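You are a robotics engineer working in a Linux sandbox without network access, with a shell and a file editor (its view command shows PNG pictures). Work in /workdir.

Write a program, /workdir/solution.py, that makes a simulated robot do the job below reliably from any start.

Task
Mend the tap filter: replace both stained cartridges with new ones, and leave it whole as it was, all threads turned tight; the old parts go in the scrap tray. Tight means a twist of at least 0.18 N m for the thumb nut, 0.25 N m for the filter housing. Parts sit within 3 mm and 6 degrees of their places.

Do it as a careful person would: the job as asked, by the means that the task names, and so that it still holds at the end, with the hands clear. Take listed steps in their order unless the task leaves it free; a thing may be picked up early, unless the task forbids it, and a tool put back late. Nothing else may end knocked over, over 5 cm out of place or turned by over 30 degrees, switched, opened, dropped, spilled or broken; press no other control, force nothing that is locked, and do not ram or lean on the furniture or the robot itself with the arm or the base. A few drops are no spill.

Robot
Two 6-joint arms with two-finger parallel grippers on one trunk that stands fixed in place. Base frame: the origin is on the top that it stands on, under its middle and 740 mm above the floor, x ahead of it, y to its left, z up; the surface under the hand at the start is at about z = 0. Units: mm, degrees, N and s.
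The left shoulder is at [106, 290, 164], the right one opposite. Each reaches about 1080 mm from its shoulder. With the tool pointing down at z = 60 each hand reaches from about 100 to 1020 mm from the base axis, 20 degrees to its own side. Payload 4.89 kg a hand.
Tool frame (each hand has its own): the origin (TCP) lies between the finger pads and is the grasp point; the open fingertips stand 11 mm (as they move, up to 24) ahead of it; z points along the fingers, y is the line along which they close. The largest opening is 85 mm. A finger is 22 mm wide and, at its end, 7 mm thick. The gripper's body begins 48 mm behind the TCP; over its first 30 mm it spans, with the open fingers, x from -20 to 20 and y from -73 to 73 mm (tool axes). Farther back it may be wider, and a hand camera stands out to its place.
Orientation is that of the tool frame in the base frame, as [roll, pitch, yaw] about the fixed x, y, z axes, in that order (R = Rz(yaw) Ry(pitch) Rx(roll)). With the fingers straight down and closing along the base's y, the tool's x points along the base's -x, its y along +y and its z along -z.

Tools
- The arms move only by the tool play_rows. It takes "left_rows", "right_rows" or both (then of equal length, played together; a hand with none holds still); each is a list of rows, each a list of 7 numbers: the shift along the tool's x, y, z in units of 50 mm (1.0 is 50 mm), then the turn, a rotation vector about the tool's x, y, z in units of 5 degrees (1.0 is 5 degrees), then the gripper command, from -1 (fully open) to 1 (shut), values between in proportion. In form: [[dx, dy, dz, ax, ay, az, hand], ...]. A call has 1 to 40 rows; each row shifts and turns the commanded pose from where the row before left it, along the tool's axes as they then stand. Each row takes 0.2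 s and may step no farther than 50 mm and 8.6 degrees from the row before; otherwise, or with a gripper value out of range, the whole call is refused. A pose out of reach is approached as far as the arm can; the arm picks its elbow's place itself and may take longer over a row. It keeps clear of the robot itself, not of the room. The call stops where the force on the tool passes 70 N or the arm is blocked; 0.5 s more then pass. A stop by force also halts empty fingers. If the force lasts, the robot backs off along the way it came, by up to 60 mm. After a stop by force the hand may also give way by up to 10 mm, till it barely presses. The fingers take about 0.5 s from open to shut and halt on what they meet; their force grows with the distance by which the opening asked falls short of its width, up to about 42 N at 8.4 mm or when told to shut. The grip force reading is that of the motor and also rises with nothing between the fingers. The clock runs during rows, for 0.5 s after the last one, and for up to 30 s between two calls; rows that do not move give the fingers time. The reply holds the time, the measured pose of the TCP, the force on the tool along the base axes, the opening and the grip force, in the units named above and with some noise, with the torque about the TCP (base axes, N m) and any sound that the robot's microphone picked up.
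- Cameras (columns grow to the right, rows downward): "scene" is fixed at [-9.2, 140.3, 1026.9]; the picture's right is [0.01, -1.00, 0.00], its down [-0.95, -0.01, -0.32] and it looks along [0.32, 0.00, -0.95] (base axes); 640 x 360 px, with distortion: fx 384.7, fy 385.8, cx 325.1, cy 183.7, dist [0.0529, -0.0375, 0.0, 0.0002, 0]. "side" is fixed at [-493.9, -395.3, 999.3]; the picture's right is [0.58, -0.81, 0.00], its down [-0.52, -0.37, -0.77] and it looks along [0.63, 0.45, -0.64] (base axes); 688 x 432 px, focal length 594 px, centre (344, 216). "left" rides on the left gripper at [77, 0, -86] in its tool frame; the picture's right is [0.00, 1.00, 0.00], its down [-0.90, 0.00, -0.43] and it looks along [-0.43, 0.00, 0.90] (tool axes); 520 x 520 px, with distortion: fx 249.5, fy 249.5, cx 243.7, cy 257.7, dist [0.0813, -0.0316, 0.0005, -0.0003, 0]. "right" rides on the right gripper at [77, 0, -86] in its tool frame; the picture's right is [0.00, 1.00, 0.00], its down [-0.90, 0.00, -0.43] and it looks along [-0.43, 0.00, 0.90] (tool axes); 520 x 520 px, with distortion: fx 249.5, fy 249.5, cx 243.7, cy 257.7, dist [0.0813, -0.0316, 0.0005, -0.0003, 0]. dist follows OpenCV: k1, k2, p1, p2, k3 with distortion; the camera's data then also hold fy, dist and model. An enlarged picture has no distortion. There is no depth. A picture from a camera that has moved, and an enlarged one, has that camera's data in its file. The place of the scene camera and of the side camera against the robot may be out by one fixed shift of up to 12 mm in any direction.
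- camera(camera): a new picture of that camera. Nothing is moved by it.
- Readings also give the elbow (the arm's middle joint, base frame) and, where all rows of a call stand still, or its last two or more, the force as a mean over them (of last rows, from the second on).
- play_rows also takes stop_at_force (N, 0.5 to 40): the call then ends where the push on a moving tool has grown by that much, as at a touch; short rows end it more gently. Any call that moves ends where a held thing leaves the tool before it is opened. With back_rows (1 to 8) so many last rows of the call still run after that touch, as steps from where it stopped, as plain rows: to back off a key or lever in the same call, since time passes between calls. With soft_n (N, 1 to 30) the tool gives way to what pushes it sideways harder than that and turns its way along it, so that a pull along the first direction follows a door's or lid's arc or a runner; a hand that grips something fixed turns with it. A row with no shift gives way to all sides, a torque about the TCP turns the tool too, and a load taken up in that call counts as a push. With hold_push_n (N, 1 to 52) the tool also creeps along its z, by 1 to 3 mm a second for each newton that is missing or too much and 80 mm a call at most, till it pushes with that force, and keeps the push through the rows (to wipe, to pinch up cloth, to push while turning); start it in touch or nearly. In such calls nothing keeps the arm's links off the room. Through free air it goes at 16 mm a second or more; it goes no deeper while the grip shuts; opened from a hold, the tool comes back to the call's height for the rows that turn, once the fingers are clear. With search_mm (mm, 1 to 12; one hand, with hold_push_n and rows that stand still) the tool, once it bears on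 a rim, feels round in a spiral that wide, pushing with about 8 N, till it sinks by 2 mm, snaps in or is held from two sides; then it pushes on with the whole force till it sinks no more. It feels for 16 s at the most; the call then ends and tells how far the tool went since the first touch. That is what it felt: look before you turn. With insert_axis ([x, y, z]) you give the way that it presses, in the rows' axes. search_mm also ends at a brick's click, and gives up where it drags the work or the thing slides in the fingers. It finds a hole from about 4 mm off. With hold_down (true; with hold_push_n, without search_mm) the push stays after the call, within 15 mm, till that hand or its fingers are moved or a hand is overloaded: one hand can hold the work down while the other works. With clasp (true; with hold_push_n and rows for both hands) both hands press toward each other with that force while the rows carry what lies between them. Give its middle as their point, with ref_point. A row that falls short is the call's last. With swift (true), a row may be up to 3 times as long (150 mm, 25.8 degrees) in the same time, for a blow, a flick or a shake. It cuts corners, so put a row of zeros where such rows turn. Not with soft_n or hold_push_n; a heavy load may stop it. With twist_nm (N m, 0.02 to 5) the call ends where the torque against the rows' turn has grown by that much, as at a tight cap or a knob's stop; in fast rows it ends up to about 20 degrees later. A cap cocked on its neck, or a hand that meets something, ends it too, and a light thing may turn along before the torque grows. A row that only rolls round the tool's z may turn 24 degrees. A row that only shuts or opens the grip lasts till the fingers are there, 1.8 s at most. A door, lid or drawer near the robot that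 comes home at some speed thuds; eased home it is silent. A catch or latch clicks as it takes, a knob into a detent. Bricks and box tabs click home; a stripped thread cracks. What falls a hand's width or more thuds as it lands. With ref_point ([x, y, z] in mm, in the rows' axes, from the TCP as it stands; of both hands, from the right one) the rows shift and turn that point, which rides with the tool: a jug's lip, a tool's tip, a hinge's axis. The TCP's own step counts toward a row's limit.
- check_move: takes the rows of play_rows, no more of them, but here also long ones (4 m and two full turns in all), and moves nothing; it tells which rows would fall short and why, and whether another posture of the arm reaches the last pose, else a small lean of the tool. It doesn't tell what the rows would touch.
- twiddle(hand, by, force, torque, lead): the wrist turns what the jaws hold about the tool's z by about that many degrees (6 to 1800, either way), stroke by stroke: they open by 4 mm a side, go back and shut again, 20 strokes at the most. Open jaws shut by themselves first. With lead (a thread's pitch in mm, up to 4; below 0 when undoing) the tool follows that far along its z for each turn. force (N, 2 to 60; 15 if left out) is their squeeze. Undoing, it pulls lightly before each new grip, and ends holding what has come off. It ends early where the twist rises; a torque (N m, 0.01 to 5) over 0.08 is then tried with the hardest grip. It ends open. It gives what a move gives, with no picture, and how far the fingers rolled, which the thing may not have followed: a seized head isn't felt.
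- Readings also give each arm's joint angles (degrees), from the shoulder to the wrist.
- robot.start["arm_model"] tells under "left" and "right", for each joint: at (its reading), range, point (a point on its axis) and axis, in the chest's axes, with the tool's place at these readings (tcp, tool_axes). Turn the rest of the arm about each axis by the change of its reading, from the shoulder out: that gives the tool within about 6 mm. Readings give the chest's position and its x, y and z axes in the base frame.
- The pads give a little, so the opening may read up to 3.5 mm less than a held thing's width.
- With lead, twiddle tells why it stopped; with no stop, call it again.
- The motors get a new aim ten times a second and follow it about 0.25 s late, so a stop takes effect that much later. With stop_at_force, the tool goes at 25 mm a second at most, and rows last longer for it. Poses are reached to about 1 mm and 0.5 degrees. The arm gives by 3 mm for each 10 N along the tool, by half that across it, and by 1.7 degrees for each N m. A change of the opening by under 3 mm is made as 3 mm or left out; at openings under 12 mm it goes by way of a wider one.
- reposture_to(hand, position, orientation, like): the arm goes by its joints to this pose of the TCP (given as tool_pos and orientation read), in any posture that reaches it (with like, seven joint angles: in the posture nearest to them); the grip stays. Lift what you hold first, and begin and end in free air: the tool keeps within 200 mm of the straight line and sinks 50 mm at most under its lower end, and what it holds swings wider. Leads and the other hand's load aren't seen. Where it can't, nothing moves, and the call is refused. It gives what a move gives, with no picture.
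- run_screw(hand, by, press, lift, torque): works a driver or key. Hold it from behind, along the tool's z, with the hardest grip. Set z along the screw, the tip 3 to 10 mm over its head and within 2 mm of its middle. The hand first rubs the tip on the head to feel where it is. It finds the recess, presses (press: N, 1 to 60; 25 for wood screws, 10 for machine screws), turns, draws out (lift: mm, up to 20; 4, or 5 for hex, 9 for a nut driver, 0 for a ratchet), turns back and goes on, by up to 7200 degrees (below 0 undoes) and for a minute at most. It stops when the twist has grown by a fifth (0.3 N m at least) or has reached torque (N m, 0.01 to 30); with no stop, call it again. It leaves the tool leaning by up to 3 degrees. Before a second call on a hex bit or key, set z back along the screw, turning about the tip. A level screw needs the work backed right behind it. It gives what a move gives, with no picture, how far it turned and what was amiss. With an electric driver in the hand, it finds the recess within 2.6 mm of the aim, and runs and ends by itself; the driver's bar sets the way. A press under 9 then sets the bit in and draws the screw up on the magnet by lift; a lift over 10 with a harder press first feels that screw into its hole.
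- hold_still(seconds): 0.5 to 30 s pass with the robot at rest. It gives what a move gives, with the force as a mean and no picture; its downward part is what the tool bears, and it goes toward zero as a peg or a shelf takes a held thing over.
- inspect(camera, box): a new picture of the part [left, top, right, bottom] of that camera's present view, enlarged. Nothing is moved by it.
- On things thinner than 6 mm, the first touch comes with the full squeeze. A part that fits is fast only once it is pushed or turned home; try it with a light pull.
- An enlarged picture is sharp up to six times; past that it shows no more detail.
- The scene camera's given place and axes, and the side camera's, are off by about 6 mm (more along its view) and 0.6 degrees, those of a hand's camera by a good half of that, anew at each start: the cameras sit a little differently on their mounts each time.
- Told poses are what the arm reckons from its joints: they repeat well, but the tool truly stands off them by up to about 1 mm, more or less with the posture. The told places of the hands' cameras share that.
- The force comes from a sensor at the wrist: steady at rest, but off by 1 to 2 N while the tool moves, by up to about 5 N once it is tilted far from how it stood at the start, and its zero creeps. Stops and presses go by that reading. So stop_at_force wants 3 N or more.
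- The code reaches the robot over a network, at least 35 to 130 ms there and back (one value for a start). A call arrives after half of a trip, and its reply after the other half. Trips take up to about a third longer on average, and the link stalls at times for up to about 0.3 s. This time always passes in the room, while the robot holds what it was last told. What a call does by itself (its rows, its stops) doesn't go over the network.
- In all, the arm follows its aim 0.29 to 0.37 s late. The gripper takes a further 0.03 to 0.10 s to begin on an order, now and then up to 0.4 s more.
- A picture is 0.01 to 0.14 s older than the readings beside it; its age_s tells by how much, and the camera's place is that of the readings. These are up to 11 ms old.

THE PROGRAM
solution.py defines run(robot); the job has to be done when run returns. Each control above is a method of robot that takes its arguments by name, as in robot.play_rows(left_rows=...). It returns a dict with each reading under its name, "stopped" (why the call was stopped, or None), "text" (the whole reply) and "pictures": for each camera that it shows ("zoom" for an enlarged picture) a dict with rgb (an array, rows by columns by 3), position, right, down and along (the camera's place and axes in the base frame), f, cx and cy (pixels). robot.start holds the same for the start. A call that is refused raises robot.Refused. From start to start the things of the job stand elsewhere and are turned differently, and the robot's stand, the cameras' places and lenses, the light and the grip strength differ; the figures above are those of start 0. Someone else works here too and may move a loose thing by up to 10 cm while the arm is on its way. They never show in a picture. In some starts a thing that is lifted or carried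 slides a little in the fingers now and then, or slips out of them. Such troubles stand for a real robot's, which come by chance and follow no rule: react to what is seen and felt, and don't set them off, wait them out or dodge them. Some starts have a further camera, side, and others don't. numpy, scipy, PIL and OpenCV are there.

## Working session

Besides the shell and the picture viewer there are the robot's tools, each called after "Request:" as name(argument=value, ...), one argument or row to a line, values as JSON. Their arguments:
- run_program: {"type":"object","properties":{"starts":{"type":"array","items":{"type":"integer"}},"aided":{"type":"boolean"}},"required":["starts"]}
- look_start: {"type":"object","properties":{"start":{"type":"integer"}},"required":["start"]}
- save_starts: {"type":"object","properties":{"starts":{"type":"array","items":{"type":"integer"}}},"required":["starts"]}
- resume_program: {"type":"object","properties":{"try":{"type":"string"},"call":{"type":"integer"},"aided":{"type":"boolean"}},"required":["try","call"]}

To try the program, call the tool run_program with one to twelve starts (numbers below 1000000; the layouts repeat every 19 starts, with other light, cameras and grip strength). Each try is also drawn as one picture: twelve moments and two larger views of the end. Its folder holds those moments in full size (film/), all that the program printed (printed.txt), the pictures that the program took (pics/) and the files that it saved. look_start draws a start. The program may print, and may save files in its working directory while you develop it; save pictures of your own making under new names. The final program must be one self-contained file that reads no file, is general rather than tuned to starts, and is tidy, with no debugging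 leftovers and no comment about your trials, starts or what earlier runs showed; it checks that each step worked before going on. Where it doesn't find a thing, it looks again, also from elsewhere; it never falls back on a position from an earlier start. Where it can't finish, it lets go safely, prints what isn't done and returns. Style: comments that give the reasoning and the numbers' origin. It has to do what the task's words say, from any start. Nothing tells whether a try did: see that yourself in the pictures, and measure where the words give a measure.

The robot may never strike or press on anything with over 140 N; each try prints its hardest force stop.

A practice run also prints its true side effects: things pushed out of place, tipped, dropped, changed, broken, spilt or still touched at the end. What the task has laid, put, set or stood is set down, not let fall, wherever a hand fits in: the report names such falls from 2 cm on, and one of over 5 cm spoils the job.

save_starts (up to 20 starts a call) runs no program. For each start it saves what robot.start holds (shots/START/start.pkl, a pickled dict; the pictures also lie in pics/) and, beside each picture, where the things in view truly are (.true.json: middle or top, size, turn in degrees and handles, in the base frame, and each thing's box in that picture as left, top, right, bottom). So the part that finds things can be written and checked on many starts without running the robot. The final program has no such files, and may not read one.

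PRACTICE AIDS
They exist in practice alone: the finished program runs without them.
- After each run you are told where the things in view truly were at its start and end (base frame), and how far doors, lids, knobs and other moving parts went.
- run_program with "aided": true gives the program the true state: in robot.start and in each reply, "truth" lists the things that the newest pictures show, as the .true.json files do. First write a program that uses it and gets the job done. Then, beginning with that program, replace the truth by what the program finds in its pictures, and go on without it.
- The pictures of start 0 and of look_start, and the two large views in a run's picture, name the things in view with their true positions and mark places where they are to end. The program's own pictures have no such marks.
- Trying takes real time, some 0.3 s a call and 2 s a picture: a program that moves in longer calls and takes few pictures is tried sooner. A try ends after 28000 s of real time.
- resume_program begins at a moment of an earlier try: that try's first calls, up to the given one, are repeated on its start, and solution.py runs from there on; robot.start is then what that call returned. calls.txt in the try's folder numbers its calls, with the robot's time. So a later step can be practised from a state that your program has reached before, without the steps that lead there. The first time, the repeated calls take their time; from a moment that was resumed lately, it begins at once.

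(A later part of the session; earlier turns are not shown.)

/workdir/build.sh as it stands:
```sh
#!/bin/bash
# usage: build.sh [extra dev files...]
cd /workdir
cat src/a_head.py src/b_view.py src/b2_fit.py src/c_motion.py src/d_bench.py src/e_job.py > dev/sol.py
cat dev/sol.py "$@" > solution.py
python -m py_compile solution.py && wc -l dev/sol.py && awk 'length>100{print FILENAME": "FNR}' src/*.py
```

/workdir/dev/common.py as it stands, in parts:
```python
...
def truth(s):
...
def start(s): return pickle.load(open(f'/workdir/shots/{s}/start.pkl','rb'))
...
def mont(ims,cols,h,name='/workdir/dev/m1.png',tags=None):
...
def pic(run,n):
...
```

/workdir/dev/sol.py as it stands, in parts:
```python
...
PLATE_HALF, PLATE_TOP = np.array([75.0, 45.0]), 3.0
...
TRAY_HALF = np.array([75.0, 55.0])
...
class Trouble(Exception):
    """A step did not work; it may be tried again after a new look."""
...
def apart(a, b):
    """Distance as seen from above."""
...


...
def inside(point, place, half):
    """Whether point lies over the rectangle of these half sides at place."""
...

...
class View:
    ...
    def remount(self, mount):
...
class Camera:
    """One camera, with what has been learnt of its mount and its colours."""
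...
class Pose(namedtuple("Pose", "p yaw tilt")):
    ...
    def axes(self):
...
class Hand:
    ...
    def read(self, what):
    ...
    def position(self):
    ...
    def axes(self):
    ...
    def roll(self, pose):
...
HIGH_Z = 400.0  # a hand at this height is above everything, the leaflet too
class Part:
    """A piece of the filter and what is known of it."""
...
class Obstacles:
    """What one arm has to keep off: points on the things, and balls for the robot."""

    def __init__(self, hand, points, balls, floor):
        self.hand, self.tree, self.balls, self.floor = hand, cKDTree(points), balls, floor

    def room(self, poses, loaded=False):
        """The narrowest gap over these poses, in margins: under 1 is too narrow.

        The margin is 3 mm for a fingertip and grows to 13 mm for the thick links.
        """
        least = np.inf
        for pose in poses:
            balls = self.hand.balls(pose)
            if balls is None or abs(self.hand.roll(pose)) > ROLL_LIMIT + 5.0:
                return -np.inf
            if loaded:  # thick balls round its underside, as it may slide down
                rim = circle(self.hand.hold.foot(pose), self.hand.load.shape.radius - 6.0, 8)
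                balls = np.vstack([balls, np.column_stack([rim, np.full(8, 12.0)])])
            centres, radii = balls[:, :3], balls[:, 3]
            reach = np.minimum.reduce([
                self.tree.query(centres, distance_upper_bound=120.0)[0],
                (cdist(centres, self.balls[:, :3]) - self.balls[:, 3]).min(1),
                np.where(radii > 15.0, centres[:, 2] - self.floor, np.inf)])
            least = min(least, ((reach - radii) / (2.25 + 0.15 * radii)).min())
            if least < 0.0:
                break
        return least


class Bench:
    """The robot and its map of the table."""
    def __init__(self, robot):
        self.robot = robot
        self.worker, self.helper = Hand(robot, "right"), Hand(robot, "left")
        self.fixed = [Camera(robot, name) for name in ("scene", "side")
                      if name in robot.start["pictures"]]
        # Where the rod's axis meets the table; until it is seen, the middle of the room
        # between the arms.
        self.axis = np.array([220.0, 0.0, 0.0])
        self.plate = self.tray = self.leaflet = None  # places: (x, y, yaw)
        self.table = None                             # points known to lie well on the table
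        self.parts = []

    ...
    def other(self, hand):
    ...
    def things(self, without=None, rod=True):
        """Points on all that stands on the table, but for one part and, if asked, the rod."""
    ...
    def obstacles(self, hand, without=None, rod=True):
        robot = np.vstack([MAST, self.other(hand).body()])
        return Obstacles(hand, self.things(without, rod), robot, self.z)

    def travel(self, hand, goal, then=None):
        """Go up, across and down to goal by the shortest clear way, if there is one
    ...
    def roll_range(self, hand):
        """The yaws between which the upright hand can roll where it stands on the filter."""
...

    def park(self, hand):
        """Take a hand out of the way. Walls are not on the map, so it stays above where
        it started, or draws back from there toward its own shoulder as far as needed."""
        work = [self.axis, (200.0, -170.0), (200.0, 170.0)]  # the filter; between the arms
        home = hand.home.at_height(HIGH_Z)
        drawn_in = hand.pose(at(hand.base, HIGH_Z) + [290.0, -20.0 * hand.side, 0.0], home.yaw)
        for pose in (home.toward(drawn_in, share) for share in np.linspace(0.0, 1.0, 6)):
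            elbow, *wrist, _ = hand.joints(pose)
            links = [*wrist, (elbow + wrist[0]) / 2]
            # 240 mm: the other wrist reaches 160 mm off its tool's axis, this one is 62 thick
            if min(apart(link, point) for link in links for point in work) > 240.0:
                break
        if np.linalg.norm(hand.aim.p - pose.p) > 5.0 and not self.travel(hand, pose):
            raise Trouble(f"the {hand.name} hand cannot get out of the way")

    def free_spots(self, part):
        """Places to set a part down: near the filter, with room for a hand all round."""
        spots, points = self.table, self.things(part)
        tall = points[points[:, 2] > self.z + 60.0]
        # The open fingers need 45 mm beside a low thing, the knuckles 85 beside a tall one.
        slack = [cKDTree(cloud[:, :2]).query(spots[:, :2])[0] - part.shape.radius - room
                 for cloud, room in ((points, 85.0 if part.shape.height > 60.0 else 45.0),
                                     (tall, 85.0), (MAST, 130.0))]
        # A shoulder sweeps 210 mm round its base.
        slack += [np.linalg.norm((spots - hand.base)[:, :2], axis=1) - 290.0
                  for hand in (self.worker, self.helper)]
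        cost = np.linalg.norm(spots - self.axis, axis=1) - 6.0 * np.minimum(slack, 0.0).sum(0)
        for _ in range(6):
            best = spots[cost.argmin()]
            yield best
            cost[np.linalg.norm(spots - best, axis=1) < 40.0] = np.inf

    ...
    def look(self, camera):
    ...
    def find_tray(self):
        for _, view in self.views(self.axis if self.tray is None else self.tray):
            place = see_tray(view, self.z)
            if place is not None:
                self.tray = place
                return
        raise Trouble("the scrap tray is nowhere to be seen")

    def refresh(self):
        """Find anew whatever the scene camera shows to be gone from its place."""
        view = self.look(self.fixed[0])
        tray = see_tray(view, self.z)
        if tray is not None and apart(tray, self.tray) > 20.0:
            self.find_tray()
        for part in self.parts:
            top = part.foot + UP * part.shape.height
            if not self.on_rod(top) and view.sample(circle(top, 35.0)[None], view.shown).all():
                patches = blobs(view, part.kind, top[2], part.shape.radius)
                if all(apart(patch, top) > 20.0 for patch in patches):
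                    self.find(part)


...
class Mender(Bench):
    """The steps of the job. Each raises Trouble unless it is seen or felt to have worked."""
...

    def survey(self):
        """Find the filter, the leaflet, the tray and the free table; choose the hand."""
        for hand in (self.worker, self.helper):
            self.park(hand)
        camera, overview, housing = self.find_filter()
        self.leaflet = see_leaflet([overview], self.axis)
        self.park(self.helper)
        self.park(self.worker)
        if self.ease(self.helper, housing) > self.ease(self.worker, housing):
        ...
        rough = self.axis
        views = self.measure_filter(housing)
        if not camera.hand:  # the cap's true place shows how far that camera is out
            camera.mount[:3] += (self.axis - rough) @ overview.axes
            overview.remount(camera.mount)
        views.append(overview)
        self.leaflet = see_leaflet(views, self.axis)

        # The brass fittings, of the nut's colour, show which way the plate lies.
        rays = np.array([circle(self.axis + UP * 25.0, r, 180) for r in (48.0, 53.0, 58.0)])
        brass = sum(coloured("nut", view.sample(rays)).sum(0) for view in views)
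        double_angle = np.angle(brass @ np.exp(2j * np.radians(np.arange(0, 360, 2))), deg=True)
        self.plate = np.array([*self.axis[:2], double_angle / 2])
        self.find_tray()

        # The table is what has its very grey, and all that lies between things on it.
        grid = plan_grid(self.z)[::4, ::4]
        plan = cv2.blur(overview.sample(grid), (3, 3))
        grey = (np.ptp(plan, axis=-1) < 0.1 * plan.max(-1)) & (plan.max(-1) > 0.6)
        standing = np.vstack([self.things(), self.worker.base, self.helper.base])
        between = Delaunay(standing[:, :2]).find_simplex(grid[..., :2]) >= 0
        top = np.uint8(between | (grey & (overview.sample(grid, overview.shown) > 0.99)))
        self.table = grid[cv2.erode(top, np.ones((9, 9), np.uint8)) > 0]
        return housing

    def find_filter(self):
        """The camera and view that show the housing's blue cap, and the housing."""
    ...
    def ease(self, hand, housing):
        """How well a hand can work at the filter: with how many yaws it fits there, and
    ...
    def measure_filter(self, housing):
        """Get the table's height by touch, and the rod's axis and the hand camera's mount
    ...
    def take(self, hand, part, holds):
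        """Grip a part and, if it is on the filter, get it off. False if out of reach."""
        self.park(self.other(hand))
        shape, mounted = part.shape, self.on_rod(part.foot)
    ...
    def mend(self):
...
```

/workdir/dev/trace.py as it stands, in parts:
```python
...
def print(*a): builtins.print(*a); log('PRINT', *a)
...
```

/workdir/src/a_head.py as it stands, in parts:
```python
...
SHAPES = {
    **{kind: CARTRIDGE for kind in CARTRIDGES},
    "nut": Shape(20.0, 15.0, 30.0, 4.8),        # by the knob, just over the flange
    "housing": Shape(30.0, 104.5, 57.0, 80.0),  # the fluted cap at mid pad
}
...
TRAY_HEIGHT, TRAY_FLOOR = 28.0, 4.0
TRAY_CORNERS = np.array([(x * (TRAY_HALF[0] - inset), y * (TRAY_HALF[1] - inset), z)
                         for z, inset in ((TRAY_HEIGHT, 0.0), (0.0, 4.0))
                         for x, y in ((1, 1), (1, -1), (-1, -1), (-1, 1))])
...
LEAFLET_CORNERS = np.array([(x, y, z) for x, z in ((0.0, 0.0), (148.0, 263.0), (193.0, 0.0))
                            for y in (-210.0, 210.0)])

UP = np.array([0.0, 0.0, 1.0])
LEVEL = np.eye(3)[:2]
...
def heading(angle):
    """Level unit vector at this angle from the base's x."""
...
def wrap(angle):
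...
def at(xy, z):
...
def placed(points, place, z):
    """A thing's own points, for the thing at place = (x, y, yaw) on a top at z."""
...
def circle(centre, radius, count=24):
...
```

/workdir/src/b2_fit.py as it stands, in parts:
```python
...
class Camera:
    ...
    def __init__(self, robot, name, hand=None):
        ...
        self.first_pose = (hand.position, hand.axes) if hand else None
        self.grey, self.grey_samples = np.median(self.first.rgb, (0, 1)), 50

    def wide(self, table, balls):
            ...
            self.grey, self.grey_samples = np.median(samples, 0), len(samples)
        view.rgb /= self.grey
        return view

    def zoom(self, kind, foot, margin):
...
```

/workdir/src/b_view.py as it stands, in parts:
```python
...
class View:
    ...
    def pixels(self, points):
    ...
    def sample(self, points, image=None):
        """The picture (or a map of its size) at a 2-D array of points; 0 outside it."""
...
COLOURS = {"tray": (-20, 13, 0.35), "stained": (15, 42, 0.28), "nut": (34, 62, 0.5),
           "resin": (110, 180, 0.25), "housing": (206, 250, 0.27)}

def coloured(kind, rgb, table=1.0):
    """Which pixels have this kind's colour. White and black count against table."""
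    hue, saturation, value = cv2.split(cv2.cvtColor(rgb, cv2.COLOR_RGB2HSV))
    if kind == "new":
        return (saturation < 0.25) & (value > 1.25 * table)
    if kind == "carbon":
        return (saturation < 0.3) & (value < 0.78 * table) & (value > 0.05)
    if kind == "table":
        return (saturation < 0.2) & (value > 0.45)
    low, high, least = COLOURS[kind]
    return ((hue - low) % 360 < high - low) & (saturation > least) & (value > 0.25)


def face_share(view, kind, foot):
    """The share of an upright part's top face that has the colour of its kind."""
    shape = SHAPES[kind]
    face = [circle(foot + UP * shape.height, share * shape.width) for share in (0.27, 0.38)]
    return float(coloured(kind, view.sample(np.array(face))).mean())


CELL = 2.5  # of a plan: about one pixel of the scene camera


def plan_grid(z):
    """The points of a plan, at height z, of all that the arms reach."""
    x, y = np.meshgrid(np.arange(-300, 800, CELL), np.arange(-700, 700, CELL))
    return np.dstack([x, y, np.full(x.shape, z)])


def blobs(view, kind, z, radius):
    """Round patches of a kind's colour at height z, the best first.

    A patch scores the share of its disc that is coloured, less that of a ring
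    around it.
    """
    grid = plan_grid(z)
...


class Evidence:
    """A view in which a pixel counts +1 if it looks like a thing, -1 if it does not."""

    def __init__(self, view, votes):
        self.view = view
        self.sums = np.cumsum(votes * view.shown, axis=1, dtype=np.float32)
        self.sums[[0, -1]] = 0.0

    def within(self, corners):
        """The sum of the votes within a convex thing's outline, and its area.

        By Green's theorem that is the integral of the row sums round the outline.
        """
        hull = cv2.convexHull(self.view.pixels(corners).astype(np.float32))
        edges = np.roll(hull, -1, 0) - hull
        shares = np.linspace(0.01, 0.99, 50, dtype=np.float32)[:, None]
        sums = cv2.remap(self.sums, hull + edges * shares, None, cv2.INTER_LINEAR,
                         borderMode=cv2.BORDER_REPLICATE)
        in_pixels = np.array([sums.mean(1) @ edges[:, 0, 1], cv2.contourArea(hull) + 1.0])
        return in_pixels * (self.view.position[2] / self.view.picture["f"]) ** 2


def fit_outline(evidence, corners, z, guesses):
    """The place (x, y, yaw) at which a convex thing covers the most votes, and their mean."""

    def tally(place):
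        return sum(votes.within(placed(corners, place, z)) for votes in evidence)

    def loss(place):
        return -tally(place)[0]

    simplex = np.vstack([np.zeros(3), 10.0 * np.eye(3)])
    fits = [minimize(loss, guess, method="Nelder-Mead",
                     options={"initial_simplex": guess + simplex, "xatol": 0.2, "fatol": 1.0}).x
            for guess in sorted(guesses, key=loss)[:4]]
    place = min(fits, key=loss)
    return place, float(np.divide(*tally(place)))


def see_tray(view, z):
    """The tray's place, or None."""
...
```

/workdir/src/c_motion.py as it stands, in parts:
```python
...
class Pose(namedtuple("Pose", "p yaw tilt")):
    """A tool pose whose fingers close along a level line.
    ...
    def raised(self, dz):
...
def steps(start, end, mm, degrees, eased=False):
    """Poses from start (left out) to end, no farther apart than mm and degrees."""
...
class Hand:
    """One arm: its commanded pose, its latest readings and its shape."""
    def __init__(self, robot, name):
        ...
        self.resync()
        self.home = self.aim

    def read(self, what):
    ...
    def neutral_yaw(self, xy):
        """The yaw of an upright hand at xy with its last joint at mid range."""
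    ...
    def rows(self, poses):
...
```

```bash
cd /workdir/dev && cat >> common.py <<'EOF'
def pic_of_call(run,call):
    calls=[int(l.split()[0]) for l in open(f'/workdir/runs/{run}/calls.txt') if l.split()[-1] in('inspect','camera')]
    files=sorted(int(f.split('/')[-1].split('_')[0]) for f in glob.glob(f'/workdir/runs/{run}/pics/*.png'))
    files=[f for f in files if f>0]
    assert len(files)==len(calls),(len(files),len(calls))
    return pic(run,files[calls.index(call)])
EOF
cat > t18.py <<'EOF'
from sol import *
from common import *
import re
P=[('012_start15',46),('012_start3',370),('012_start3',392)]
for l in open('../runs/012_start3/out.txt'):
    if 'measure right carbon' in l and 'call=' in l: P.append(('012_start3',int(l.split('call=')[1])))
ims=[pic_of_call(*p)['rgb'] for p in P[:8]]
print([np.median(start(s)['pictures'][n]['rgb'],(0,1)) for s,n in((15,'left'),(3,'right'))])
for i in ims: h,w=i.shape[:2]; print(np.median(i[int(.33*h):int(.36*h),int(.48*w):int(.52*w)],(0,1)))
mont(ims,4,300,tags=[p[1] for p in P])
EOF
python t18.py
```

```text
[array([101., 102.,  88.]), array([98., 94., 83.])]
[62. 62. 58.]
[153. 145. 132.]
[139.  132.  118.5]
[26. 25. 23.]
[26. 25. 23.]
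[64. 61. 59.]
[36.5 35.  34. ]
[31. 28. 28.]
```

View /workdir/dev/m1.png

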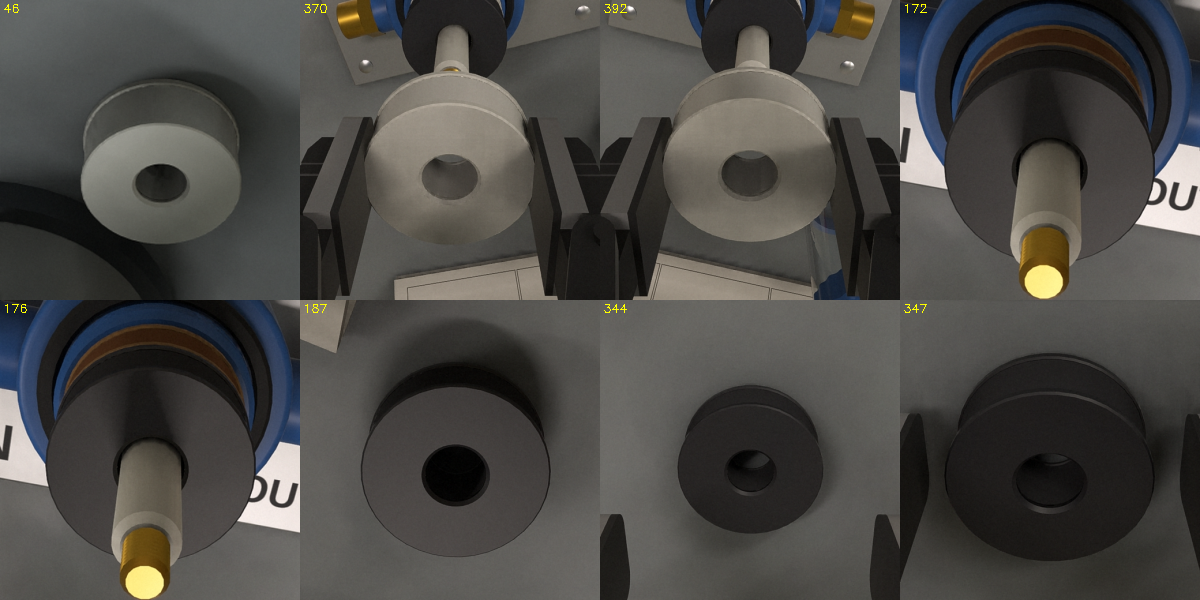

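```bash
cd /workdir && python - <<'EOF'
import re
p='src/b_view.py'; s=open(p).read()
a=s.index('def coloured(')
s=s[:a]+'''def coloured(kind, rgb, table=1.0):
    """Which pixels have this kind's colour. White and black count against table."""
    hue, saturation, value = cv2.split(cv2.cvtColor(rgb, cv2.COLOR_RGB2HSV))
    if kind == "new":
        return (saturation < 0.25) & (value > 1.25 * table)
    if kind == "carbon":
        return (saturation < 0.3) & (value < 0.78 * table) & (value > 0.05)
    # Paper has a tenth more red than blue in any light, where the table has them alike.
    warm = rgb[..., 0] > 1.05 * rgb[..., 2]
    if kind == "paper":
        return (saturation < 0.18) & (value > 1.0) & warm
    if kind == "table":
        return (saturation < 0.15) & (value > 0.45) & ~warm
    low, high, least = COLOURS[kind]
    return ((hue - low) % 360 < high - low) & (saturation > least) & (value > 0.25)


def face_share(view, kind, foot):
    """The share of an upright part's top face that has the colour of its kind."""
    shape = SHAPES[kind]
    face = [circle(foot + UP * shape.height, share * shape.width) for share in (0.27, 0.38)]
    light = 0.7 if kind == "new" else 1.2  # white may lie in shade, black may have a sheen
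    return float(coloured(kind, view.sample(np.array(face)), light).mean())


CELL = 2.5  # of a plan: about one pixel of the scene camera


def plan_grid(z):
    """The points of a plan, at height z, of all that the arms reach."""
    x, y = np.meshgrid(np.arange(-300, 800, CELL), np.arange(-700, 700, CELL))
    return np.dstack([x, y, np.full(x.shape, z)])


''' + s[s.index('def blobs('):s.index('class Evidence')] + '''class Evidence:
    """A view whose pixels vote for (+1) or against (-1) their showing a thing."""

    def __init__(self, view, votes):
        self.view = view
        votes = votes * view.shown
        self.sums = np.cumsum(np.dstack([votes, np.abs(votes)]), axis=1, dtype=np.float32)
        self.sums[[0, -1]] = 0.0

    def within(self, points):
        """For the outline of a convex thing: the sum of the votes in it, the area that
        votes at all, and its whole area, each in about square mm of the table.

        By Green's theorem the sums are integrals of the row sums round the outline.
        """
        view = self.view
        points = points[(points - view.position) @ view.axes[:, 2] > 30.0]
        if len(points) < 3:
            return np.zeros(3)
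        hull = cv2.convexHull(view.pixels(points).astype(np.float32))
        edges = np.roll(hull, -1, 0) - hull
        shares = np.linspace(0.01, 0.99, 50, dtype=np.float32)[:, None]
        sums = cv2.remap(self.sums, hull + edges * shares, None, cv2.INTER_LINEAR,
                         borderMode=cv2.BORDER_REPLICATE)
        in_pixels = np.r_[edges[:, 0, 1] @ sums.mean(1), cv2.contourArea(hull)]
        return in_pixels * (view.position[2] / view.picture["f"]) ** 2


def fit_outline(evidence, points, z, guesses):
    """The place (x, y, yaw) at which a convex thing covers the most votes, and its tally.
    What the pictures leave open stays as in the first guess."""

    def tally(place):
        return sum(votes.within(placed(points, place, z)) for votes in evidence)

    def loss(place):
        return min(np.linalg.norm(np.subtract(place, guesses[0])), 40.0) * 5.0 - tally(place)[0]

    simplex = np.vstack([np.zeros(3), 10.0 * np.eye(3)])
    fits = [minimize(loss, guess, method="Nelder-Mead",
                     options={"initial_simplex": guess + simplex, "xatol": 0.2, "fatol": 1.0}).x
            for guess in sorted(guesses, key=loss)[:4]]
    place = min(fits, key=loss)
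    return place, tally(place)


def see_tray(view, z, before=None):
    """The tray's place, if a third of it shows at least; else None."""
    guesses = [] if before is None else [before]
    guesses += [(x, y, yaw) for x, y, _ in blobs(view, "tray", z + TRAY_HEIGHT / 2, 72.0)[:2]
                for yaw in range(0, 180, 20)]
    if not guesses:
        return None
    votes = coloured("tray", view.rgb) - 1.0 * coloured("table", view.rgb)
    place, (won, cast, area) = fit_outline([Evidence(view, votes)], TRAY_CORNERS, z, guesses)
    return place if won > 0.85 * cast and cast > area / 3 else None


def see_leaflet(views, facing):
    """The place of the leaflet, whose print faces that point on the table, or None."""
    evidence = []
    for view in views:  # drawings take up a third of the paper, so a vote against counts half
        paper = coloured("paper", cv2.GaussianBlur(view.rgb, (0, 0), 1.0))
        evidence.append(Evidence(view, np.where(paper, 1.0, -0.5)))
    face = np.linspace(LEAFLET_CORNERS[[0, 1, 3, 2]], LEAFLET_CORNERS[[1, 3, 2, 0]], 6, False)
    guesses = [(*(facing + out * heading(yaw) + aside * heading(yaw + 90))[:2], yaw)
               for yaw in range(0, 360, 15) for out in range(60, 500, 60)
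               for aside in range(-360, 361, 90)]
    place, (won, cast, _) = fit_outline(evidence, face.reshape(-1, 3), facing[2], guesses)
    return place if won > max(0.3 * cast, 100.0 ** 2) else None


def see_table(views, near):
    """The place of the table top, whose middle lies toward that point on it."""
    cell, half = 10.0, 110
    plans = {}
    for yaw in range(0, 180, 2):
        across, along = cell * np.mgrid[-half:half + 1, -half:half + 1]
        grid = placed(np.dstack([along, across, 0 * along]), (*near[:2], yaw), near[2])
        plans[yaw] = grid, np.zeros(along.shape, np.float32)
    for view in views:  # floor and walls are browner than the table; paper and black don't vote
        rgb = cv2.GaussianBlur(view.rgb, (0, 0), 1.0)
        brown = (rgb[..., 0] > 1.2 * rgb[..., 2]) & (rgb[..., 0] > 0.3)
        votes = np.float32(coloured("table", rgb) - 1.0 * brown) * view.shown
        for grid, plan in plans.values():
            plan += view.sample(grid, votes)
    options = []
    for yaw, (grid, plan) in plans.items():
        size = tuple(int(side) for side in 2 * TABLE_HALF / cell + 1)
        score = cv2.boxFilter(plan, -1, size, normalize=False, borderType=cv2.BORDER_CONSTANT)
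        score -= 0.1 * np.linalg.norm(grid - near, axis=-1)
        options.append((score.max(), *grid.reshape(-1, 3)[score.argmax(), :2], yaw))
    return np.array(max(options)[1:])


'''
open(p,'w').write(s)
p='src/a_head.py'; s=open(p).read()
s=s.replace('''UP = np.array([0.0, 0.0, 1.0])''','''# The table's x points across it, toward the wall that it stands against. Another
# wall may pass 150 mm off either end.
TABLE_HALF = np.array([450.0, 700.0])
WALLS = ((0.0, 450.0), (90.0, 850.0), (-90.0, 850.0))  # bearing and distance

UP = np.array([0.0, 0.0, 1.0])''')
open(p,'w').write(s)
EOF
./build.sh; cd dev; cat > t10.py <<'EOF'
from sol import *
from common import *
import os,time,types,sys
from multiprocessing import Pool
np.set_printoptions(precision=0,suppress=True,linewidth=190)
S=sorted((int(x) for x in os.listdir('../shots')),key=lambda s:s%19)
def one(s):
    cv2.setNumThreads(1)
    st=start(s); T=truth(s); g=lambda n:[o for o in T if o['name']==n]
    if 'noside' in sys.argv: st['pictures'].pop('side')
    rb=types.SimpleNamespace(start=st,camera=lambda camera:st)
    B=Bench(rb); B.axis=c=at(g('filter housing')[0]['centre'],-5)
    V=[B.look(cam) for cam in B.fixed+[B.worker.camera,B.helper.camera]]; v=V[0]
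    t0=time.process_time(); L=see_leaflet(V,c); t1=time.process_time(); tb=see_table(V,c); t2=time.process_time()
    out=f'{s%19} {s} table {tb}'
    if g('leaflet') and L is not None:
        o=g('leaflet')[0]; F=at(o['centre'],0)-96*heading(o['yaw']+90); out+=f" L {np.r_[L[:2]-F[:2],wrap(L[2]-o['yaw']-90)]}"
    else: out+=f' L= {L}'
    P=see_tray(v,-5); o=g('scrap')
    out+=f" T {np.r_[P[:2]-o[0]['top'][:2],wrap(2*(P[2]-o[0]['yaw']))/2]}" if P is not None and o else f' T= {P}'
    return out+f' {t1-t0:.1f} {t2-t1:.1f}'
with Pool(6) as p: print('\n'.join(p.map(one,S)))
EOF
nproc; python t10.py noside
```

```text
1480 dev/sol.py
2
0 19 table [258.  89. 176.] L [-4. -5.  1.] T [-3. -4. -0.] 0.6 0.5
0 0 table [269.  99. 176.] L [12.  4. -1.] T [12.  1. -0.] 0.5 0.4
0 38 table [260. 109. 176.] L [-3. -1.  0.] T [-4. 12.  0.] 0.6 0.4
1 39 table [354.  94. 172.] L [ 3. -2.  1.] T [-2. -6. -0.] 0.5 0.5
1 20 table [352.  85. 172.] L [ 3. -5.  2.] T [ 6. -4.  1.] 0.6 0.4
1 1 table [342.  86. 172.] L [-4. -6.  2.] T [-19.  15.   0.] 0.6 0.4
2 21 table [273. 161.  12.] L [ 1. -7. -1.] T [-3. 23.  2.] 0.5 0.5
2 2 table [265. 149.  12.] L [ 0. -1. -0.] T [ 3. -7.  1.] 0.5 0.4
3 3 table [316. 132. 150.] L [-3. -8.  1.] T [-5.  5. -0.] 0.6 0.4
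3 79 table [316. 132. 150.] L [-2.  0.  1.] T [-8. -7. -1.] 0.6 0.5
3 60 table [316. 132. 150.] L [ 7. -6. -0.] T [-2.  9.  0.] 0.6 0.4
3 41 table [316. 132. 150.] L [-1. -0. -0.] T [ 8.  8. -0.] 0.6 0.4
3 22 table [316. 132. 150.] L [ 9. -2.  0.] T [11. -7. -1.] 0.6 0.5
4 23 table [324. 246.   8.] L [ 2.  6. -1.] T [ -4. -12.  -1.] 0.6 0.5
4 42 table [321. 265.   8.] L [-3.  6. -1.] T [-2. 11.  0.] 0.6 0.5
4 80 table [324. 246.   8.] L [16. -3.  1.] T [  6. -15.  -2.] 0.6 0.5
4 4 table [312. 254.   8.] L [-6.  5. -1.] T [-9.  6. -1.] 0.6 0.5
4 61 table [325. 236.   8.] L [-1.  0.  0.] T [-9. -4. -1.] 0.6 0.5
5 5 table [319. 131. 168.] L [ 0. 14. -0.] T [ 0. 27.  1.] 0.6 0.4
5 24 table [311.  92. 168.] L [ 5. -0.  0.] T [ 8. -4.  1.] 0.6 0.4
6 63 table [310. 153. 166.] L [-1. -6.  1.] T [-2. -4. -0.] 0.6 0.4
6 25 table [307. 144. 166.] L [0. 0. 0.] T [-4.  8. -0.] 0.6 0.4
6 6 table [309. 152. 164.] L [-1.  3.  0.] T [-1. -1. -1.] 0.6 0.4
6 44 table [307. 144. 166.] L [-3.  1.  1.] T [-16.  -7.  -0.] 0.6 0.4
7 26 table [372.  86. 170.] L [ 4. -4.  0.] T [7. 8. 1.] 0.6 0.4
7 7 table [369.  66. 170.] L [ 0. -1.  0.] T [ 1. -7. -0.] 0.6 0.4
8 8 table [368.  47. 172.] L [ 1. -4.  1.] T [ 9. -0. -1.] 0.6 0.4
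8 27 table [361.  68. 172.] L [-7.  2.  1.] T [-2. 14.  0.] 0.6 0.4
9 9 table [390. 168.   0.] L [ 3.  2. -1.] T [13.  4.  0.] 0.6 0.4
9 28 table [390. 168.   0.] L [ 3.  1. -1.] T [12. -0.  1.] 0.6 0.4
10 29 table [282. 124.  12.] L [ 0. -3.  0.] T [-0.  8. -0.] 0.6 0.5
10 10 table [284. 116.  14.] L [ 2.  1. -1.] T [ 2. -1.  1.] 0.6 0.5
11 68 table [384. 134. 172.] L [ 8.  7. -2.] T [ 3. 11.  0.] 0.6 0.4
11 11 table [383. 124. 172.] L [ 4. -3. -1.] T [ 1.  4. -1.] 0.6 0.5
11 30 table [393. 123. 172.] L [ 8.  1. -1.] T [6. 2. 1.] 0.6 0.5
11 49 table [373. 126. 172.] L [ 2. -0. -0.] T [-6.  5. -1.] 0.6 0.4
12 31 table [301. 184.  14.] L [ 3. -2.  0.] T [ 6. -3. -0.] 0.6 0.4
12 12 table [288. 191.  14.] L [-1.  1. -0.] T [12.  8. -0.] 0.6 0.4
12 50 table [303. 174.  14.] L [ 6. -2. -0.] T [  4. -11.  -0.] 0.6 0.4
13 108 table [ 438. -157.  126.] L= [ -99. -121.  215.] T [-9.  3. -0.] 0.5 0.4
13 89 table [ 637. -274.   20.] L= [ -98. -118.  216.] T [-4.  7.  0.] 0.5 0.4
13 70 table [  50. -150.   32.] L= [-108. -125.  214.] T= None 0.5 0.4
13 13 table [  45. -141.   32.] L= [ -89. -140.  215.] T [ -6. -24.  -1.] 0.5 0.4
13 51 table [ 361. -425.   46.] L= [-102. -112.  216.] T= None 0.6 0.4
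13 127 table [ 566. -159.   40.] L= [ -93. -113.  213.] T [-4. 11. -1.] 0.6 0.4
13 32 table [  48. -128.   32.] L= [ -83. -110.  215.] T [0. 5. 0.] 0.6 0.4
14 33 table [308. 100.  12.] L [ 4. -1.  0.] T [-5. -6.  0.] 0.6 0.4
14 14 table [308. 100.  12.] L [ 4.  4. -0.] T [-1.  4. -0.] 0.6 0.4
15 72 table [335. 210.   8.] L [ 7. -3.  0.] T [9. 2. 1.] 0.6 0.4
15 53 table [323. 219.  10.] L [-5. -6.  1.] T [-8.  6.  0.] 0.6 0.5
15 15 table [325. 208.   8.] L [ 2.  3. -1.] T [-13.   4.  -0.] 0.6 0.4
15 34 table [325. 208.   8.] L [ 1.  5. -0.] T= None 0.6 0.4
16 54 table [239.  79. 166.] L [ 3.  7. -0.] T [-5.  0.  0.] 0.6 0.4
16 35 table [251.  86. 166.] L [ 2. -5. -1.] T [-5. -9.  0.] 0.6 0.4
16 16 table [259.  76. 168.] L [ 2. -7.  0.] T [ 0. -5. -1.] 0.6 0.4
16 73 table [244.  98. 166.] L [ 2. 14. -1.] T [ 6. 15. -0.] 0.6 0.4
17 17 table [323. 192.  14.] L [-2. -3.  0.] T [-5.  1. -0.] 0.7 0.5
17 36 table [316. 178.  12.] L [ 0. -4.  1.] T [ 1. -8. -0.] 0.6 0.4
18 18 table [298.  91. 168.] L [-4. -4.  2.] T [-6. -1.  0.] 0.6 0.4
18 37 table [298.  91. 168.] L [-4. -1.  1.] T [-9. -3.  1.] 0.6 0.5
```

```bash
cd /workdir && python - <<'EOF'
p='src/b2_fit.py'; s=open(p).read()
s=s.replace('''        self.grey, self.grey_samples = np.median(self.first.rgb, (0, 1)), 50
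''','''        self.grey, self.grey_samples = np.median(self.first.rgb, (0, 1)), 0
''')
s=s.replace('''        view.rgb /= self.grey
''','''        view.rgb /= self.grey
        view.shown *= self.grey_samples > 60  # with fewer, its colours are not to be trusted
''')
open(p,'w').write(s)
EOF
./build.sh; cd dev; sed -i 's/^def one(s):/if "L13" in sys.argv: S=[s for s in S if s%19==13]\ndef one(s):/; s/Pool(6)/Pool(2)/; s/return out+f.*/return out+f" {[c.grey_samples for c in B.fixed+[B.worker.camera,B.helper.camera]]}"/' t10.py; python t10.py noside L13;  python t10.py L13
```

```text
1481 dev/sol.py
13 108 table [  58. -143.   30.] L= [ -99. -121.  215.] T [-9.  3. -0.] [566, 54, 5]
13 89 table [  53. -136.   32.] L= [ -98. -118.  216.] T [-4.  7.  0.] [569, 16, 8]
13 70 table [  50. -150.   32.] L= [-108. -125.  214.] T= None [313, 69, 265]
13 13 table [  55. -158.   32.] L= [ -89. -140.  215.] T [ -6. -24.  -1.] [392, 60, 255]
13 51 table [  53. -136.   32.] L= [-102. -112.  216.] T= None [434, 17, 262]
13 127 table [  53. -136.   32.] L= [ -93. -113.  213.] T [-4. 11. -1.] [562, 0, 10]
13 32 table [  48. -126.   30.] L= [ -83. -110.  215.] T [0. 5. 0.] [425, 2, 261]
13 108 table [  58. -143.   30.] L= [ -96. -120.  214.] T [-9.  3. -0.] [566, 474, 54, 5]
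13 89 table [  53. -136.   32.] L= [ -98. -117.  216.] T [-4.  7.  0.] [569, 530, 16, 8]
13 70 table [  59. -144.   32.] L= [ -98. -129.  212.] T= None [313, 489, 69, 265]
13 13 table [  69. -161.   32.] L= [ -87. -141.  213.] T [ -6. -24.  -1.] [392, 548, 60, 255]
13 51 table [  74. -170.   32.] L= [-101. -113.  216.] T= None [434, 493, 17, 262]
13 127 table [  65. -116.   30.] L= [ -87. -115.  211.] T [-4. 11. -1.] [562, 473, 0, 10]
13 32 table [  45. -141.   32.] L= [ -84. -112.  215.] T [0. 5. 0.] [425, 493, 2, 261]
```

```bash
cd /workdir && python - <<'EOF'
p='src/d_bench.py'; s=open(p).read()
def rep(a,b,cnt=1):
    global s
    assert s.count(a)>=1,a
    s=s.replace(a,b)
rep('''    """What one arm has to keep off: points on the things, and balls for the robot."""

    def __init__(self, hand, points, balls, floor):
        self.hand, self.tree, self.balls, self.floor = hand, cKDTree(points), balls, floor
''','''    """What one arm has to keep off: points on the things, balls for the robot, the
    table top at the height floor, and walls (direction and distance from the origin)."""

    def __init__(self, hand, points, balls, floor, walls):
        self.hand, self.tree, self.balls = hand, cKDTree(points), balls
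        self.floor, self.walls = floor, walls
''')
rep('''                np.where(radii > 15.0, centres[:, 2] - self.floor, np.inf)])''',
'''                np.where(radii > 15.0, centres[:, 2] - self.floor, np.inf),
                *(distance - centres @ direction for direction, distance in self.walls)])''')
rep('''        self.plate = self.tray = self.leaflet = None  # places: (x, y, yaw)
        self.table = None                             # points known to lie well on the table
        self.parts = []''','''        self.table = self.plate = self.tray = self.leaflet = None  # places: (x, y, yaw)
        self.parts, self.walls = [], []''')
rep("robot, self.z)","robot, self.z, self.walls)")
a=s.index("    def park("); b=s.index("    def free_spots")
s=s[:a]+'''    def park(self, hand, *work):
        """Take a hand high up, to where its arm is least in the way of work at the filter,
        between the arms and at these points."""
        work = np.array([point[:2] for point in (self.axis, (200, -150), (200, 150), *work)])
        weights = np.r_[1.0, 0.2, 0.2, np.ones(len(work) - 3)]

        def cost(pose):  # the other arm's wrist reaches 170 mm off its tool's axis
            balls = hand.balls(pose)
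            gaps = (cdist(work, balls[:, :2]) - balls[:, 3]).min(1)
            return weights @ np.minimum(gaps - 200.0, 0.0) ** 2 + 3.0 * apart(pose.p, hand.aim.p)

        points = [at(hand.base, HIGH_Z) + out * heading(angle)
                  for out in (320.0, 420.0, 520.0) for angle in range(-75, 76, 15)]
        obstacles = self.obstacles(hand)
        poses = [Pose(point, hand.neutral_yaw(point), 0.0) for point in points]
        for pose in sorted((pose for pose in poses if obstacles.room([pose]) > 2.0), key=cost)[:6]:
            if np.linalg.norm(hand.aim.p - pose.p) < 5.0 or self.travel(hand, pose):
                return
        raise Trouble(f"the {hand.name} hand cannot get out of the way")

'''+s[b:]
rep('''        spots, points = self.table, self.things(part)
''','''        x, y = np.meshgrid(*(np.arange(80.0 - half, half - 80.0, 10.0) for half in TABLE_HALF))
        spots = placed(np.column_stack([x.flat, y.flat, 0 * x.ravel()]), self.table, self.z)
        points = self.things(part)
''')
rep('''            place = see_tray(view, self.z)
''','''            place = see_tray(view, self.z, self.tray)
''')
rep('''        tray = see_tray(view, self.z)
''','''        tray = see_tray(view, self.z, self.tray)
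''')
open(p,'w').write(s)

p='src/e_job.py'; s=open(p).read()
a=s.index("    def survey("); b=s.index("        # The brass fittings")
s=s[:a]+'''    def map_room(self):
        """Find the table, the leaflet and the walls, with all cameras where they are."""
        hands = self.worker, self.helper
        views = [self.look(camera) for camera in self.fixed + [hand.camera for hand in hands]]
        self.table = see_table(views, self.axis)
        self.leaflet = see_leaflet(views, at(self.table, self.z))
        # The leaflet has its back to the wall, and no wall is where the robot is.
        backward = 0.0 if self.leaflet is None else self.leaflet[2]
        self.table[2] += 180.0 * (abs(wrap(self.table[2] - backward)) > 90.0)
        body = np.vstack([hand.body() for hand in hands])
        self.walls = []
        for angle, distance in WALLS:
            direction = heading(self.table[2] + angle)
            distance += at(self.table, 0.0) @ direction - 20.0  # 20 mm: how well it is known
            if (body[:, :3] @ direction).max() < distance:
                self.walls.append((direction, distance))

    def survey(self):
        """Find the filter and what stands round it, and choose the hand to work with."""
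        self.map_room()
        self.park(self.helper)
        self.park(self.worker)
        if self.leaflet is None:
            self.map_room()
        camera, overview, housing = self.find_filter()
        self.park(self.helper)
        self.park(self.worker)
        if self.ease(self.helper, housing) > self.ease(self.worker, housing):
            self.worker, self.helper = self.helper, self.worker

        rough = self.axis
        views = self.measure_filter(housing)
        if not camera.hand:  # the cap's true place shows how far that camera is out
            camera.mount[:3] += (self.axis - rough) @ overview.axes
            overview.remount(camera.mount)
        views.append(overview)
        leaflet = see_leaflet(views, self.axis)
        self.leaflet = self.leaflet if leaflet is None else leaflet

'''+s[b:]
a=s.index("\n        # The table is what has its very grey"); b=s.index("        return housing\n\n    def find_filter")
s=s[:a]+s[b:]
rep("self.park(self.other(hand))","self.park(self.other(hand), part.foot)")
open(p,'w').write(s)
p='src/c_motion.py'; s=open(p).read()
rep("        self.home = self.aim\n","")
open(p,'w').write(s)
EOF
./build.sh; cd dev; cat > mock.py <<'EOF'
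"""Planning-only mock: perception from truth, motion without physics."""
import sol,sys,types,time,os
from sol import *
from common import *
np.set_printoptions(precision=0,suppress=True,linewidth=190)
def layout(L):
    T={}
    for s in sorted(int(x) for x in os.listdir('../shots')):
        if s%19==L:
            for o in truth(s): T.setdefault((o['name'],tuple(np.round(np.array(o.get('centre',o.get('top'))[:2])))),o)
    return list(T.values())
def sim(L,seed=0,verbose=False):
    rng=np.random.default_rng(seed+100*L)
    st=dict(start(L)); T=layout(L); g=lambda n:[o for o in T if o['name']==n]; log=[]; rows=[0]
    rb=types.SimpleNamespace(start=st,camera=lambda camera:st,Refused=KeyError)
    def play(h,poses,**k):
        rows[0]+=len(poses)+3; h.aim=poses[-1]; h.sent=h.aim.p,h.aim.axes
        h.reply=dict(h.reply); h.reply[h.name+'_tool_pos']=h.aim.p; h.reply[h.name+'_orientation']=Rotation.from_matrix(h.aim.axes).as_euler('xyz',degrees=True); return False
    def feel(h,pose,force,speed=25.):
        if speed<=10 and pose.p[2]<h.aim.p[2]: play(h,steps(h.aim,pose.raised(5),speed*.2,2)); return True
        play(h,steps(h.aim,pose,speed*.2,2)); return False
    Hand.play=play; Hand.feel=feel; Hand.can_follow=lambda *a:True; Hand.holds=lambda *a:True
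    Camera.measure=lambda c,kind,foot,*a,**k:foot
    M=Mender(rb); M.map_room(); M.park(M.helper); M.park(M.worker)
    M.axis=at(g('filter housing')[0]['centre'],-5); f=M.axis+UP*40; H=Part('housing',f,f); M.parts.append(H)
    M.park(M.helper); M.park(M.worker); e=M.ease(M.helper,H),M.ease(M.worker,H)
    if e[0]>e[1]: M.worker,M.helper=M.helper,M.worker
    M.plate=np.array([*M.axis[:2],g('filter housing')[0]['yaw']]); o=g('scrap')[0]; M.tray=np.array([*o['top'][:2],o['yaw']])
    log.append(f'L{L}/{seed} {M.worker.name} ease {e[0]:.0f} {e[1]:.0f} park {M.helper.aim.p[:2]}')
    N=[at(o['centre'],-5) for o in g('sediment cartridge')]; N=[N[0],max(N,key=lambda n:apart(n,N[0]))]
    if seed:
        for i in range(2):
            while True:
                n=N[i]+heading(rng.uniform(0,360))*rng.uniform(40,100)
                pts=np.vstack([M.things(),circle(np.zeros(3),47),circle(N[1-i],21),circle(M.worker.base,110),circle(M.helper.base,110)])
                if np.hypot(*(pts-n)[:,:2].T).min()>36 and not inside(n,M.tray,TRAY_HALF) and not inside(n,M.plate,PLATE_HALF+21): N[i]=n; break
    def find(part): part.foot,part.lost=N.pop(),False
    M.survey=lambda:H; M.find=find; M.refresh=M.find_tray=M.look=lambda *a:None
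    M.top_cartridge=lambda lv:Part(['stained','carbon','stained','resin'][lv],*[M.axis+UP*(50+17*lv)]*2)
    def uns(h,p): lo,hi=M.roll_range(h); p.turns=0; log.append(f'roll{hi-lo:.0f}') if hi-lo<320 else 0
    def scr(h,p): M.roll_range(h); p.turns=p.thread.turns; p.foot=p.seat
    M.unscrew=uns; M.screw=scr
    tk=M.take
    def take(h,p,holds):
        f=p.foot; r=tk(h,p,holds)
        if not r or h is M.helper or verbose: log.append(f'[{h.name} {p.kind} {f[:2]} {r and h.hold.tilt}]')
        return r
    M.take=take; M.persist=lambda step,*part:step(*part)
    try: M.mend(); log.append(f'OK {rows[0]*.2:.0f}s')
    except Trouble as t: log.append(f'FAIL {t} {M.to_do[0]}')
    return ' '.join(log),M
def job(a): return sim(*a)[0]
if __name__=='__main__':
    from multiprocessing import Pool
    seeds=eval(sys.argv[1]); Ls=eval(sys.argv[2]) if len(sys.argv)>2 else range(19)
    with Pool(2) as p:
        for r in p.imap(job,[(L,s) for L in Ls for s in seeds]):
            if 'FAIL' in r or len(seeds)==1 or len(Ls)==1: print(r)
EOF
time python mock.py [0]
```

```text
1500 dev/sol.py
L0/0 right ease 27 32 park [465. 311.] OK 292s
L1/0 right ease 28 32 park [562. 285.] OK 306s
L2/0 right ease 26 31 park [320. 870.] OK 287s
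L3/0 right ease 27 30 park [194. 922.] OK 295s
L4/0 right ease 25 29 park [195. 922.] OK 296s
L5/0 right ease 27 32 park [562. 286.] OK 296s
L6/0 right ease 26 30 park [194. 922.] OK 297s
L7/0 right ease -3 32 park [428. 788.] OK 296s
L8/0 right ease 29 31 park [465. 311.] OK 290s
L9/0 right ease 28 30 park [320. 870.] OK 290s
L10/0 right ease 27 32 park [320. 870.] OK 295s
L11/0 right ease 28 31 park [320. 870.] OK 286s
L12/0 right ease 26 30 park [195. 922.] OK 294smultiprocessing.pool.RemoteTraceback: 
"""
Traceback (most recent call last):
  File "/workdir/dev/mock.py", line 52, in job
    def job(a): return sim(*a)[0]
                       ~~~^^^^
  File "/workdir/dev/mock.py", line 24, in sim
    M=Mender(rb); M.map_room(); M.park(M.helper); M.park(M.worker)
                                ~~~~~~^^^^^^^^^^
  File "/workdir/dev/sol.py", line 959, in park
    raise Trouble(f"the {hand.name} hand cannot get out of the way")
sol.Trouble: the left hand cannot get out of the way
"""

The above exception was the direct cause of the following exception:

Traceback (most recent call last):
  File "/workdir/dev/mock.py", line 57, in <module>
    for r in p.imap(job,[(L,s) for L in Ls for s in seeds]):
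             ~~~~~~^^^^^^^^^^^^^^^^^^^^^^^^^^^^^^^^^^^^^^^^
sol.Trouble: the left hand cannot get out of the way

real	0m51.089s
user	1m32.023s
sys	0m0.892s
```

```bash
cd /workdir/dev; cat > t19.py <<'EOF'
from mock import *
st=start(13); rb=types.SimpleNamespace(start=st,camera=lambda camera:st,Refused=KeyError)
M=Mender(rb); M.map_room(); print(M.table,M.walls)
def why(h,pose,**k):
    ob=M.obstacles(h,**k); b=h.balls(pose); c,r=b[:,:3],b[:,3]
    out=[]
    for n,d in [('things',ob.tree.query(c)[0]),('robot',(cdist(c,ob.balls[:,:3])-ob.balls[:,3]).min(1))]+[(f'wall{i}',w[1]-c@w[0]) for i,w in enumerate(M.walls)]:
        i=(d-r).argmin()
        if (d-r)[i]<40: out.append(f'{n} {(d-r)[i]:.0f} {b[i]}')
    print(h.name,pose.p,round(pose.yaw),out)
h=M.helper; why(h,h.aim); why(M.worker,M.worker.aim)
for a in (-75,-45,-15,15):
    for o in (320,420,520):
        p=at(h.base,400)+o*heading(a); why(h,Pose(p,h.neutral_yaw(p),0))
for y in (0,90,180,270):
    for z in (100,250): why(h,h.pose(np.array([101,-118,z]),y))
for p in ((209,-62,30),(215,169,30),(215,169,200),(-11,-126,30)): why(h,h.pose(np.array(p),0))
h=M.worker
for a in (-75,-45,-15,15):
    for o in (320,420,520):
        p=at(h.base,400)+o*heading(a); why(h,Pose(p,h.neutral_yaw(p),0))
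EOF
python t19.py
```

```text
[  53. -131.   30.] [(array([1., 0., 0.]), np.float64(410.5255888325765)), (array([-0.,  1.,  0.]), np.float64(690.0)), (array([ 1., -1.,  0.]), np.float64(970.0))]
left [385. -45. 350.] 180 ['wall0 -51 [394. 117. 592.  62.]']
right [ 467. -484.  350.] 180 []
left [143. 111. 400.] 130 []
left [169.  14. 400.] 124 []
left [194. -82. 400.] 120 []
left [286. 194. 400.] 160 ['wall0 -30 [236. 347. 642.  62.]']
left [357. 123. 400.] 154 ['wall0 -72 [324. 281. 642.  62.]']
left [427.  52. 400.] 150 ['wall0 -108 [405. 212. 642.  62.]']
left [369. 337. 400.] 190 ['wall0 -143 [406. 344. 508.  30.]']
left [465. 311. 400.] 184 ['wall0 -212 [503. 314. 508.  30.]']
left [562. 285. 400.] 180 ['wall0 -282 [600. 285. 508.  30.]']
left [369. 503. 400.] 220 ['wall0 -228 [398. 527. 508.  30.]']
left [465. 529. 400.] 214 ['wall0 -325 [497. 550. 508.  30.]']
left [562. 555. 400.] 210 ['wall0 -422 [595. 574. 508.  30.]']
left [ 101. -118.  100.] 0 ['robot 28 [ 101. -118.  342.   62.]']
left [ 101. -118.  250.] 0 ['robot 18 [ 101. -118.  492.   62.]']
left [ 101. -118.  100.] 90 ['robot 28 [ 101. -118.  342.   62.]']
left [ 101. -118.  250.] 90 ['robot 18 [ 101. -118.  492.   62.]']
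left [ 101. -118.  100.] 180 ['robot 28 [ 101. -118.  342.   62.]']
left [ 101. -118.  250.] 180 ['robot 18 [ 101. -118.  492.   62.]']
left [ 101. -118.  100.] 270 ['robot -8 [ 101. -202.  200.   30.]']
left [ 101. -118.  250.] 270 ['robot -23 [ 101. -202.  350.   30.]']
left [209. -62.  30.] 0 ['things -17 [209. -11.  96.  24.]']
left [215. 169.  30.] 0 ['wall0 15 [195. 329. 272.  62.]']
left [215. 169. 200.] 0 ['wall0 15 [195. 329. 442.  62.]']
left [ -11. -126.   30.] 0 ['robot -49 [-23. -27. 272.  62.]']
right [ 143. -729.  400.] 80 []
right [ 169. -826.  400.] 86 []
right [ 194. -922.  400.] 90 ['wall2 11 [ 194. -960.  508.   30.]']
right [ 286. -646.  400.] 110 []
right [ 357. -717.  400.] 116 []
right [ 427. -788.  400.] 120 ['wall2 6 [ 447. -821.  508.   30.]']
right [ 369. -503.  400.] 140 []
right [ 465. -529.  400.] 146 []
right [ 562. -555.  400.] 150 []
right [ 369. -337.  400.] 170 []
right [ 465. -311.  400.] 176 []
right [ 562. -285.  400.] 180 ['wall0 4 [ 600. -285.  508.   30.]']
```

```bash
cd /workdir/dev; cat > t20.py <<'EOF'
from mock import *
for s in (13,32,51,70,89,108,127):
    st=start(s); rb=types.SimpleNamespace(start=st,camera=lambda camera:st,Refused=KeyError)
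    M=Mender(rb); M.map_room(); print(M.table,M.leaflet,[c.grey_samples for c in M.fixed+[M.worker.camera,M.helper.camera]],[c.grey for c in M.fixed+[M.worker.camera,M.helper.camera]])
EOF
python t20.py
```

```text
[  53. -131.   30.] None [298, 630, 87, 422] [array([78., 74., 75.], dtype=float32), array([122., 115., 115.], dtype=float32), array([131., 134., 125.], dtype=float32), array([163., 150., 141.], dtype=float32)]
[  49. -142.   32.] [ 709. -421.  -11.] [306, 580, 0, 425] [array([103.,  97.,  95.], dtype=float32), array([131., 120., 114.], dtype=float32), array([104.,  97.,  80.], dtype=float32), array([152., 148., 142.], dtype=float32)]
[  93. -174.  212.] [ -96. -118.  215.] [439, 633, 34, 425] [array([101.,  95.,  90.], dtype=float32), array([127., 115., 110.], dtype=float32), array([132., 128., 121.], dtype=float32), array([137., 118., 107.], dtype=float32)]
[  63. -145.  212.] [-105. -127.  214.] [324, 605, 66, 430] [array([96., 94., 96.], dtype=float32), array([95., 89., 89.], dtype=float32), array([119., 121., 121.], dtype=float32), array([134., 128., 127.], dtype=float32)]
[  58. -140.  210.] [ -96. -119.  215.] [612, 605, 0, 151] [array([103.,  98.,  96.], dtype=float32), array([118., 114., 110.], dtype=float32), array([114., 104.,  86.], dtype=float32), array([105., 104.,  99.], dtype=float32)]
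[  58. -140.  210.] [ -97. -122.  214.] [622, 634, 46, 141] [array([91., 92., 95.], dtype=float32), array([105., 103., 103.], dtype=float32), array([ 99., 108., 110.], dtype=float32), array([101., 106., 105.], dtype=float32)]
[  65. -112.  210.] [ -87. -113.  212.] [611, 621, 3, 151] [array([81., 82., 87.], dtype=float32), array([91., 92., 92.], dtype=float32), array([112., 115., 117.], dtype=float32), array([106., 111., 116.], dtype=float32)]
```

```bash
cd /workdir/dev; cat > t20.py <<'EOF'
from mock import *
ims=[]
for s in (13,32):
    st=start(s); rb=types.SimpleNamespace(start=st,camera=lambda camera:st,Refused=KeyError)
    M=Mender(rb)
    for c in M.fixed+[M.worker.camera,M.helper.camera]:
        v=M.look(c); b=cv2.GaussianBlur(v.rgb,(0,0),1); im=v.picture['rgb']*(.4+.6*v.shown[...,None]); im[coloured('paper',b)]*=[1.4,.6,.6]; im[coloured('table',b)]*=[.7,1.2,.7]; ims.append(im)
mont(ims,4,440)
EOF
python t20.py
```

```text
(no output)
```

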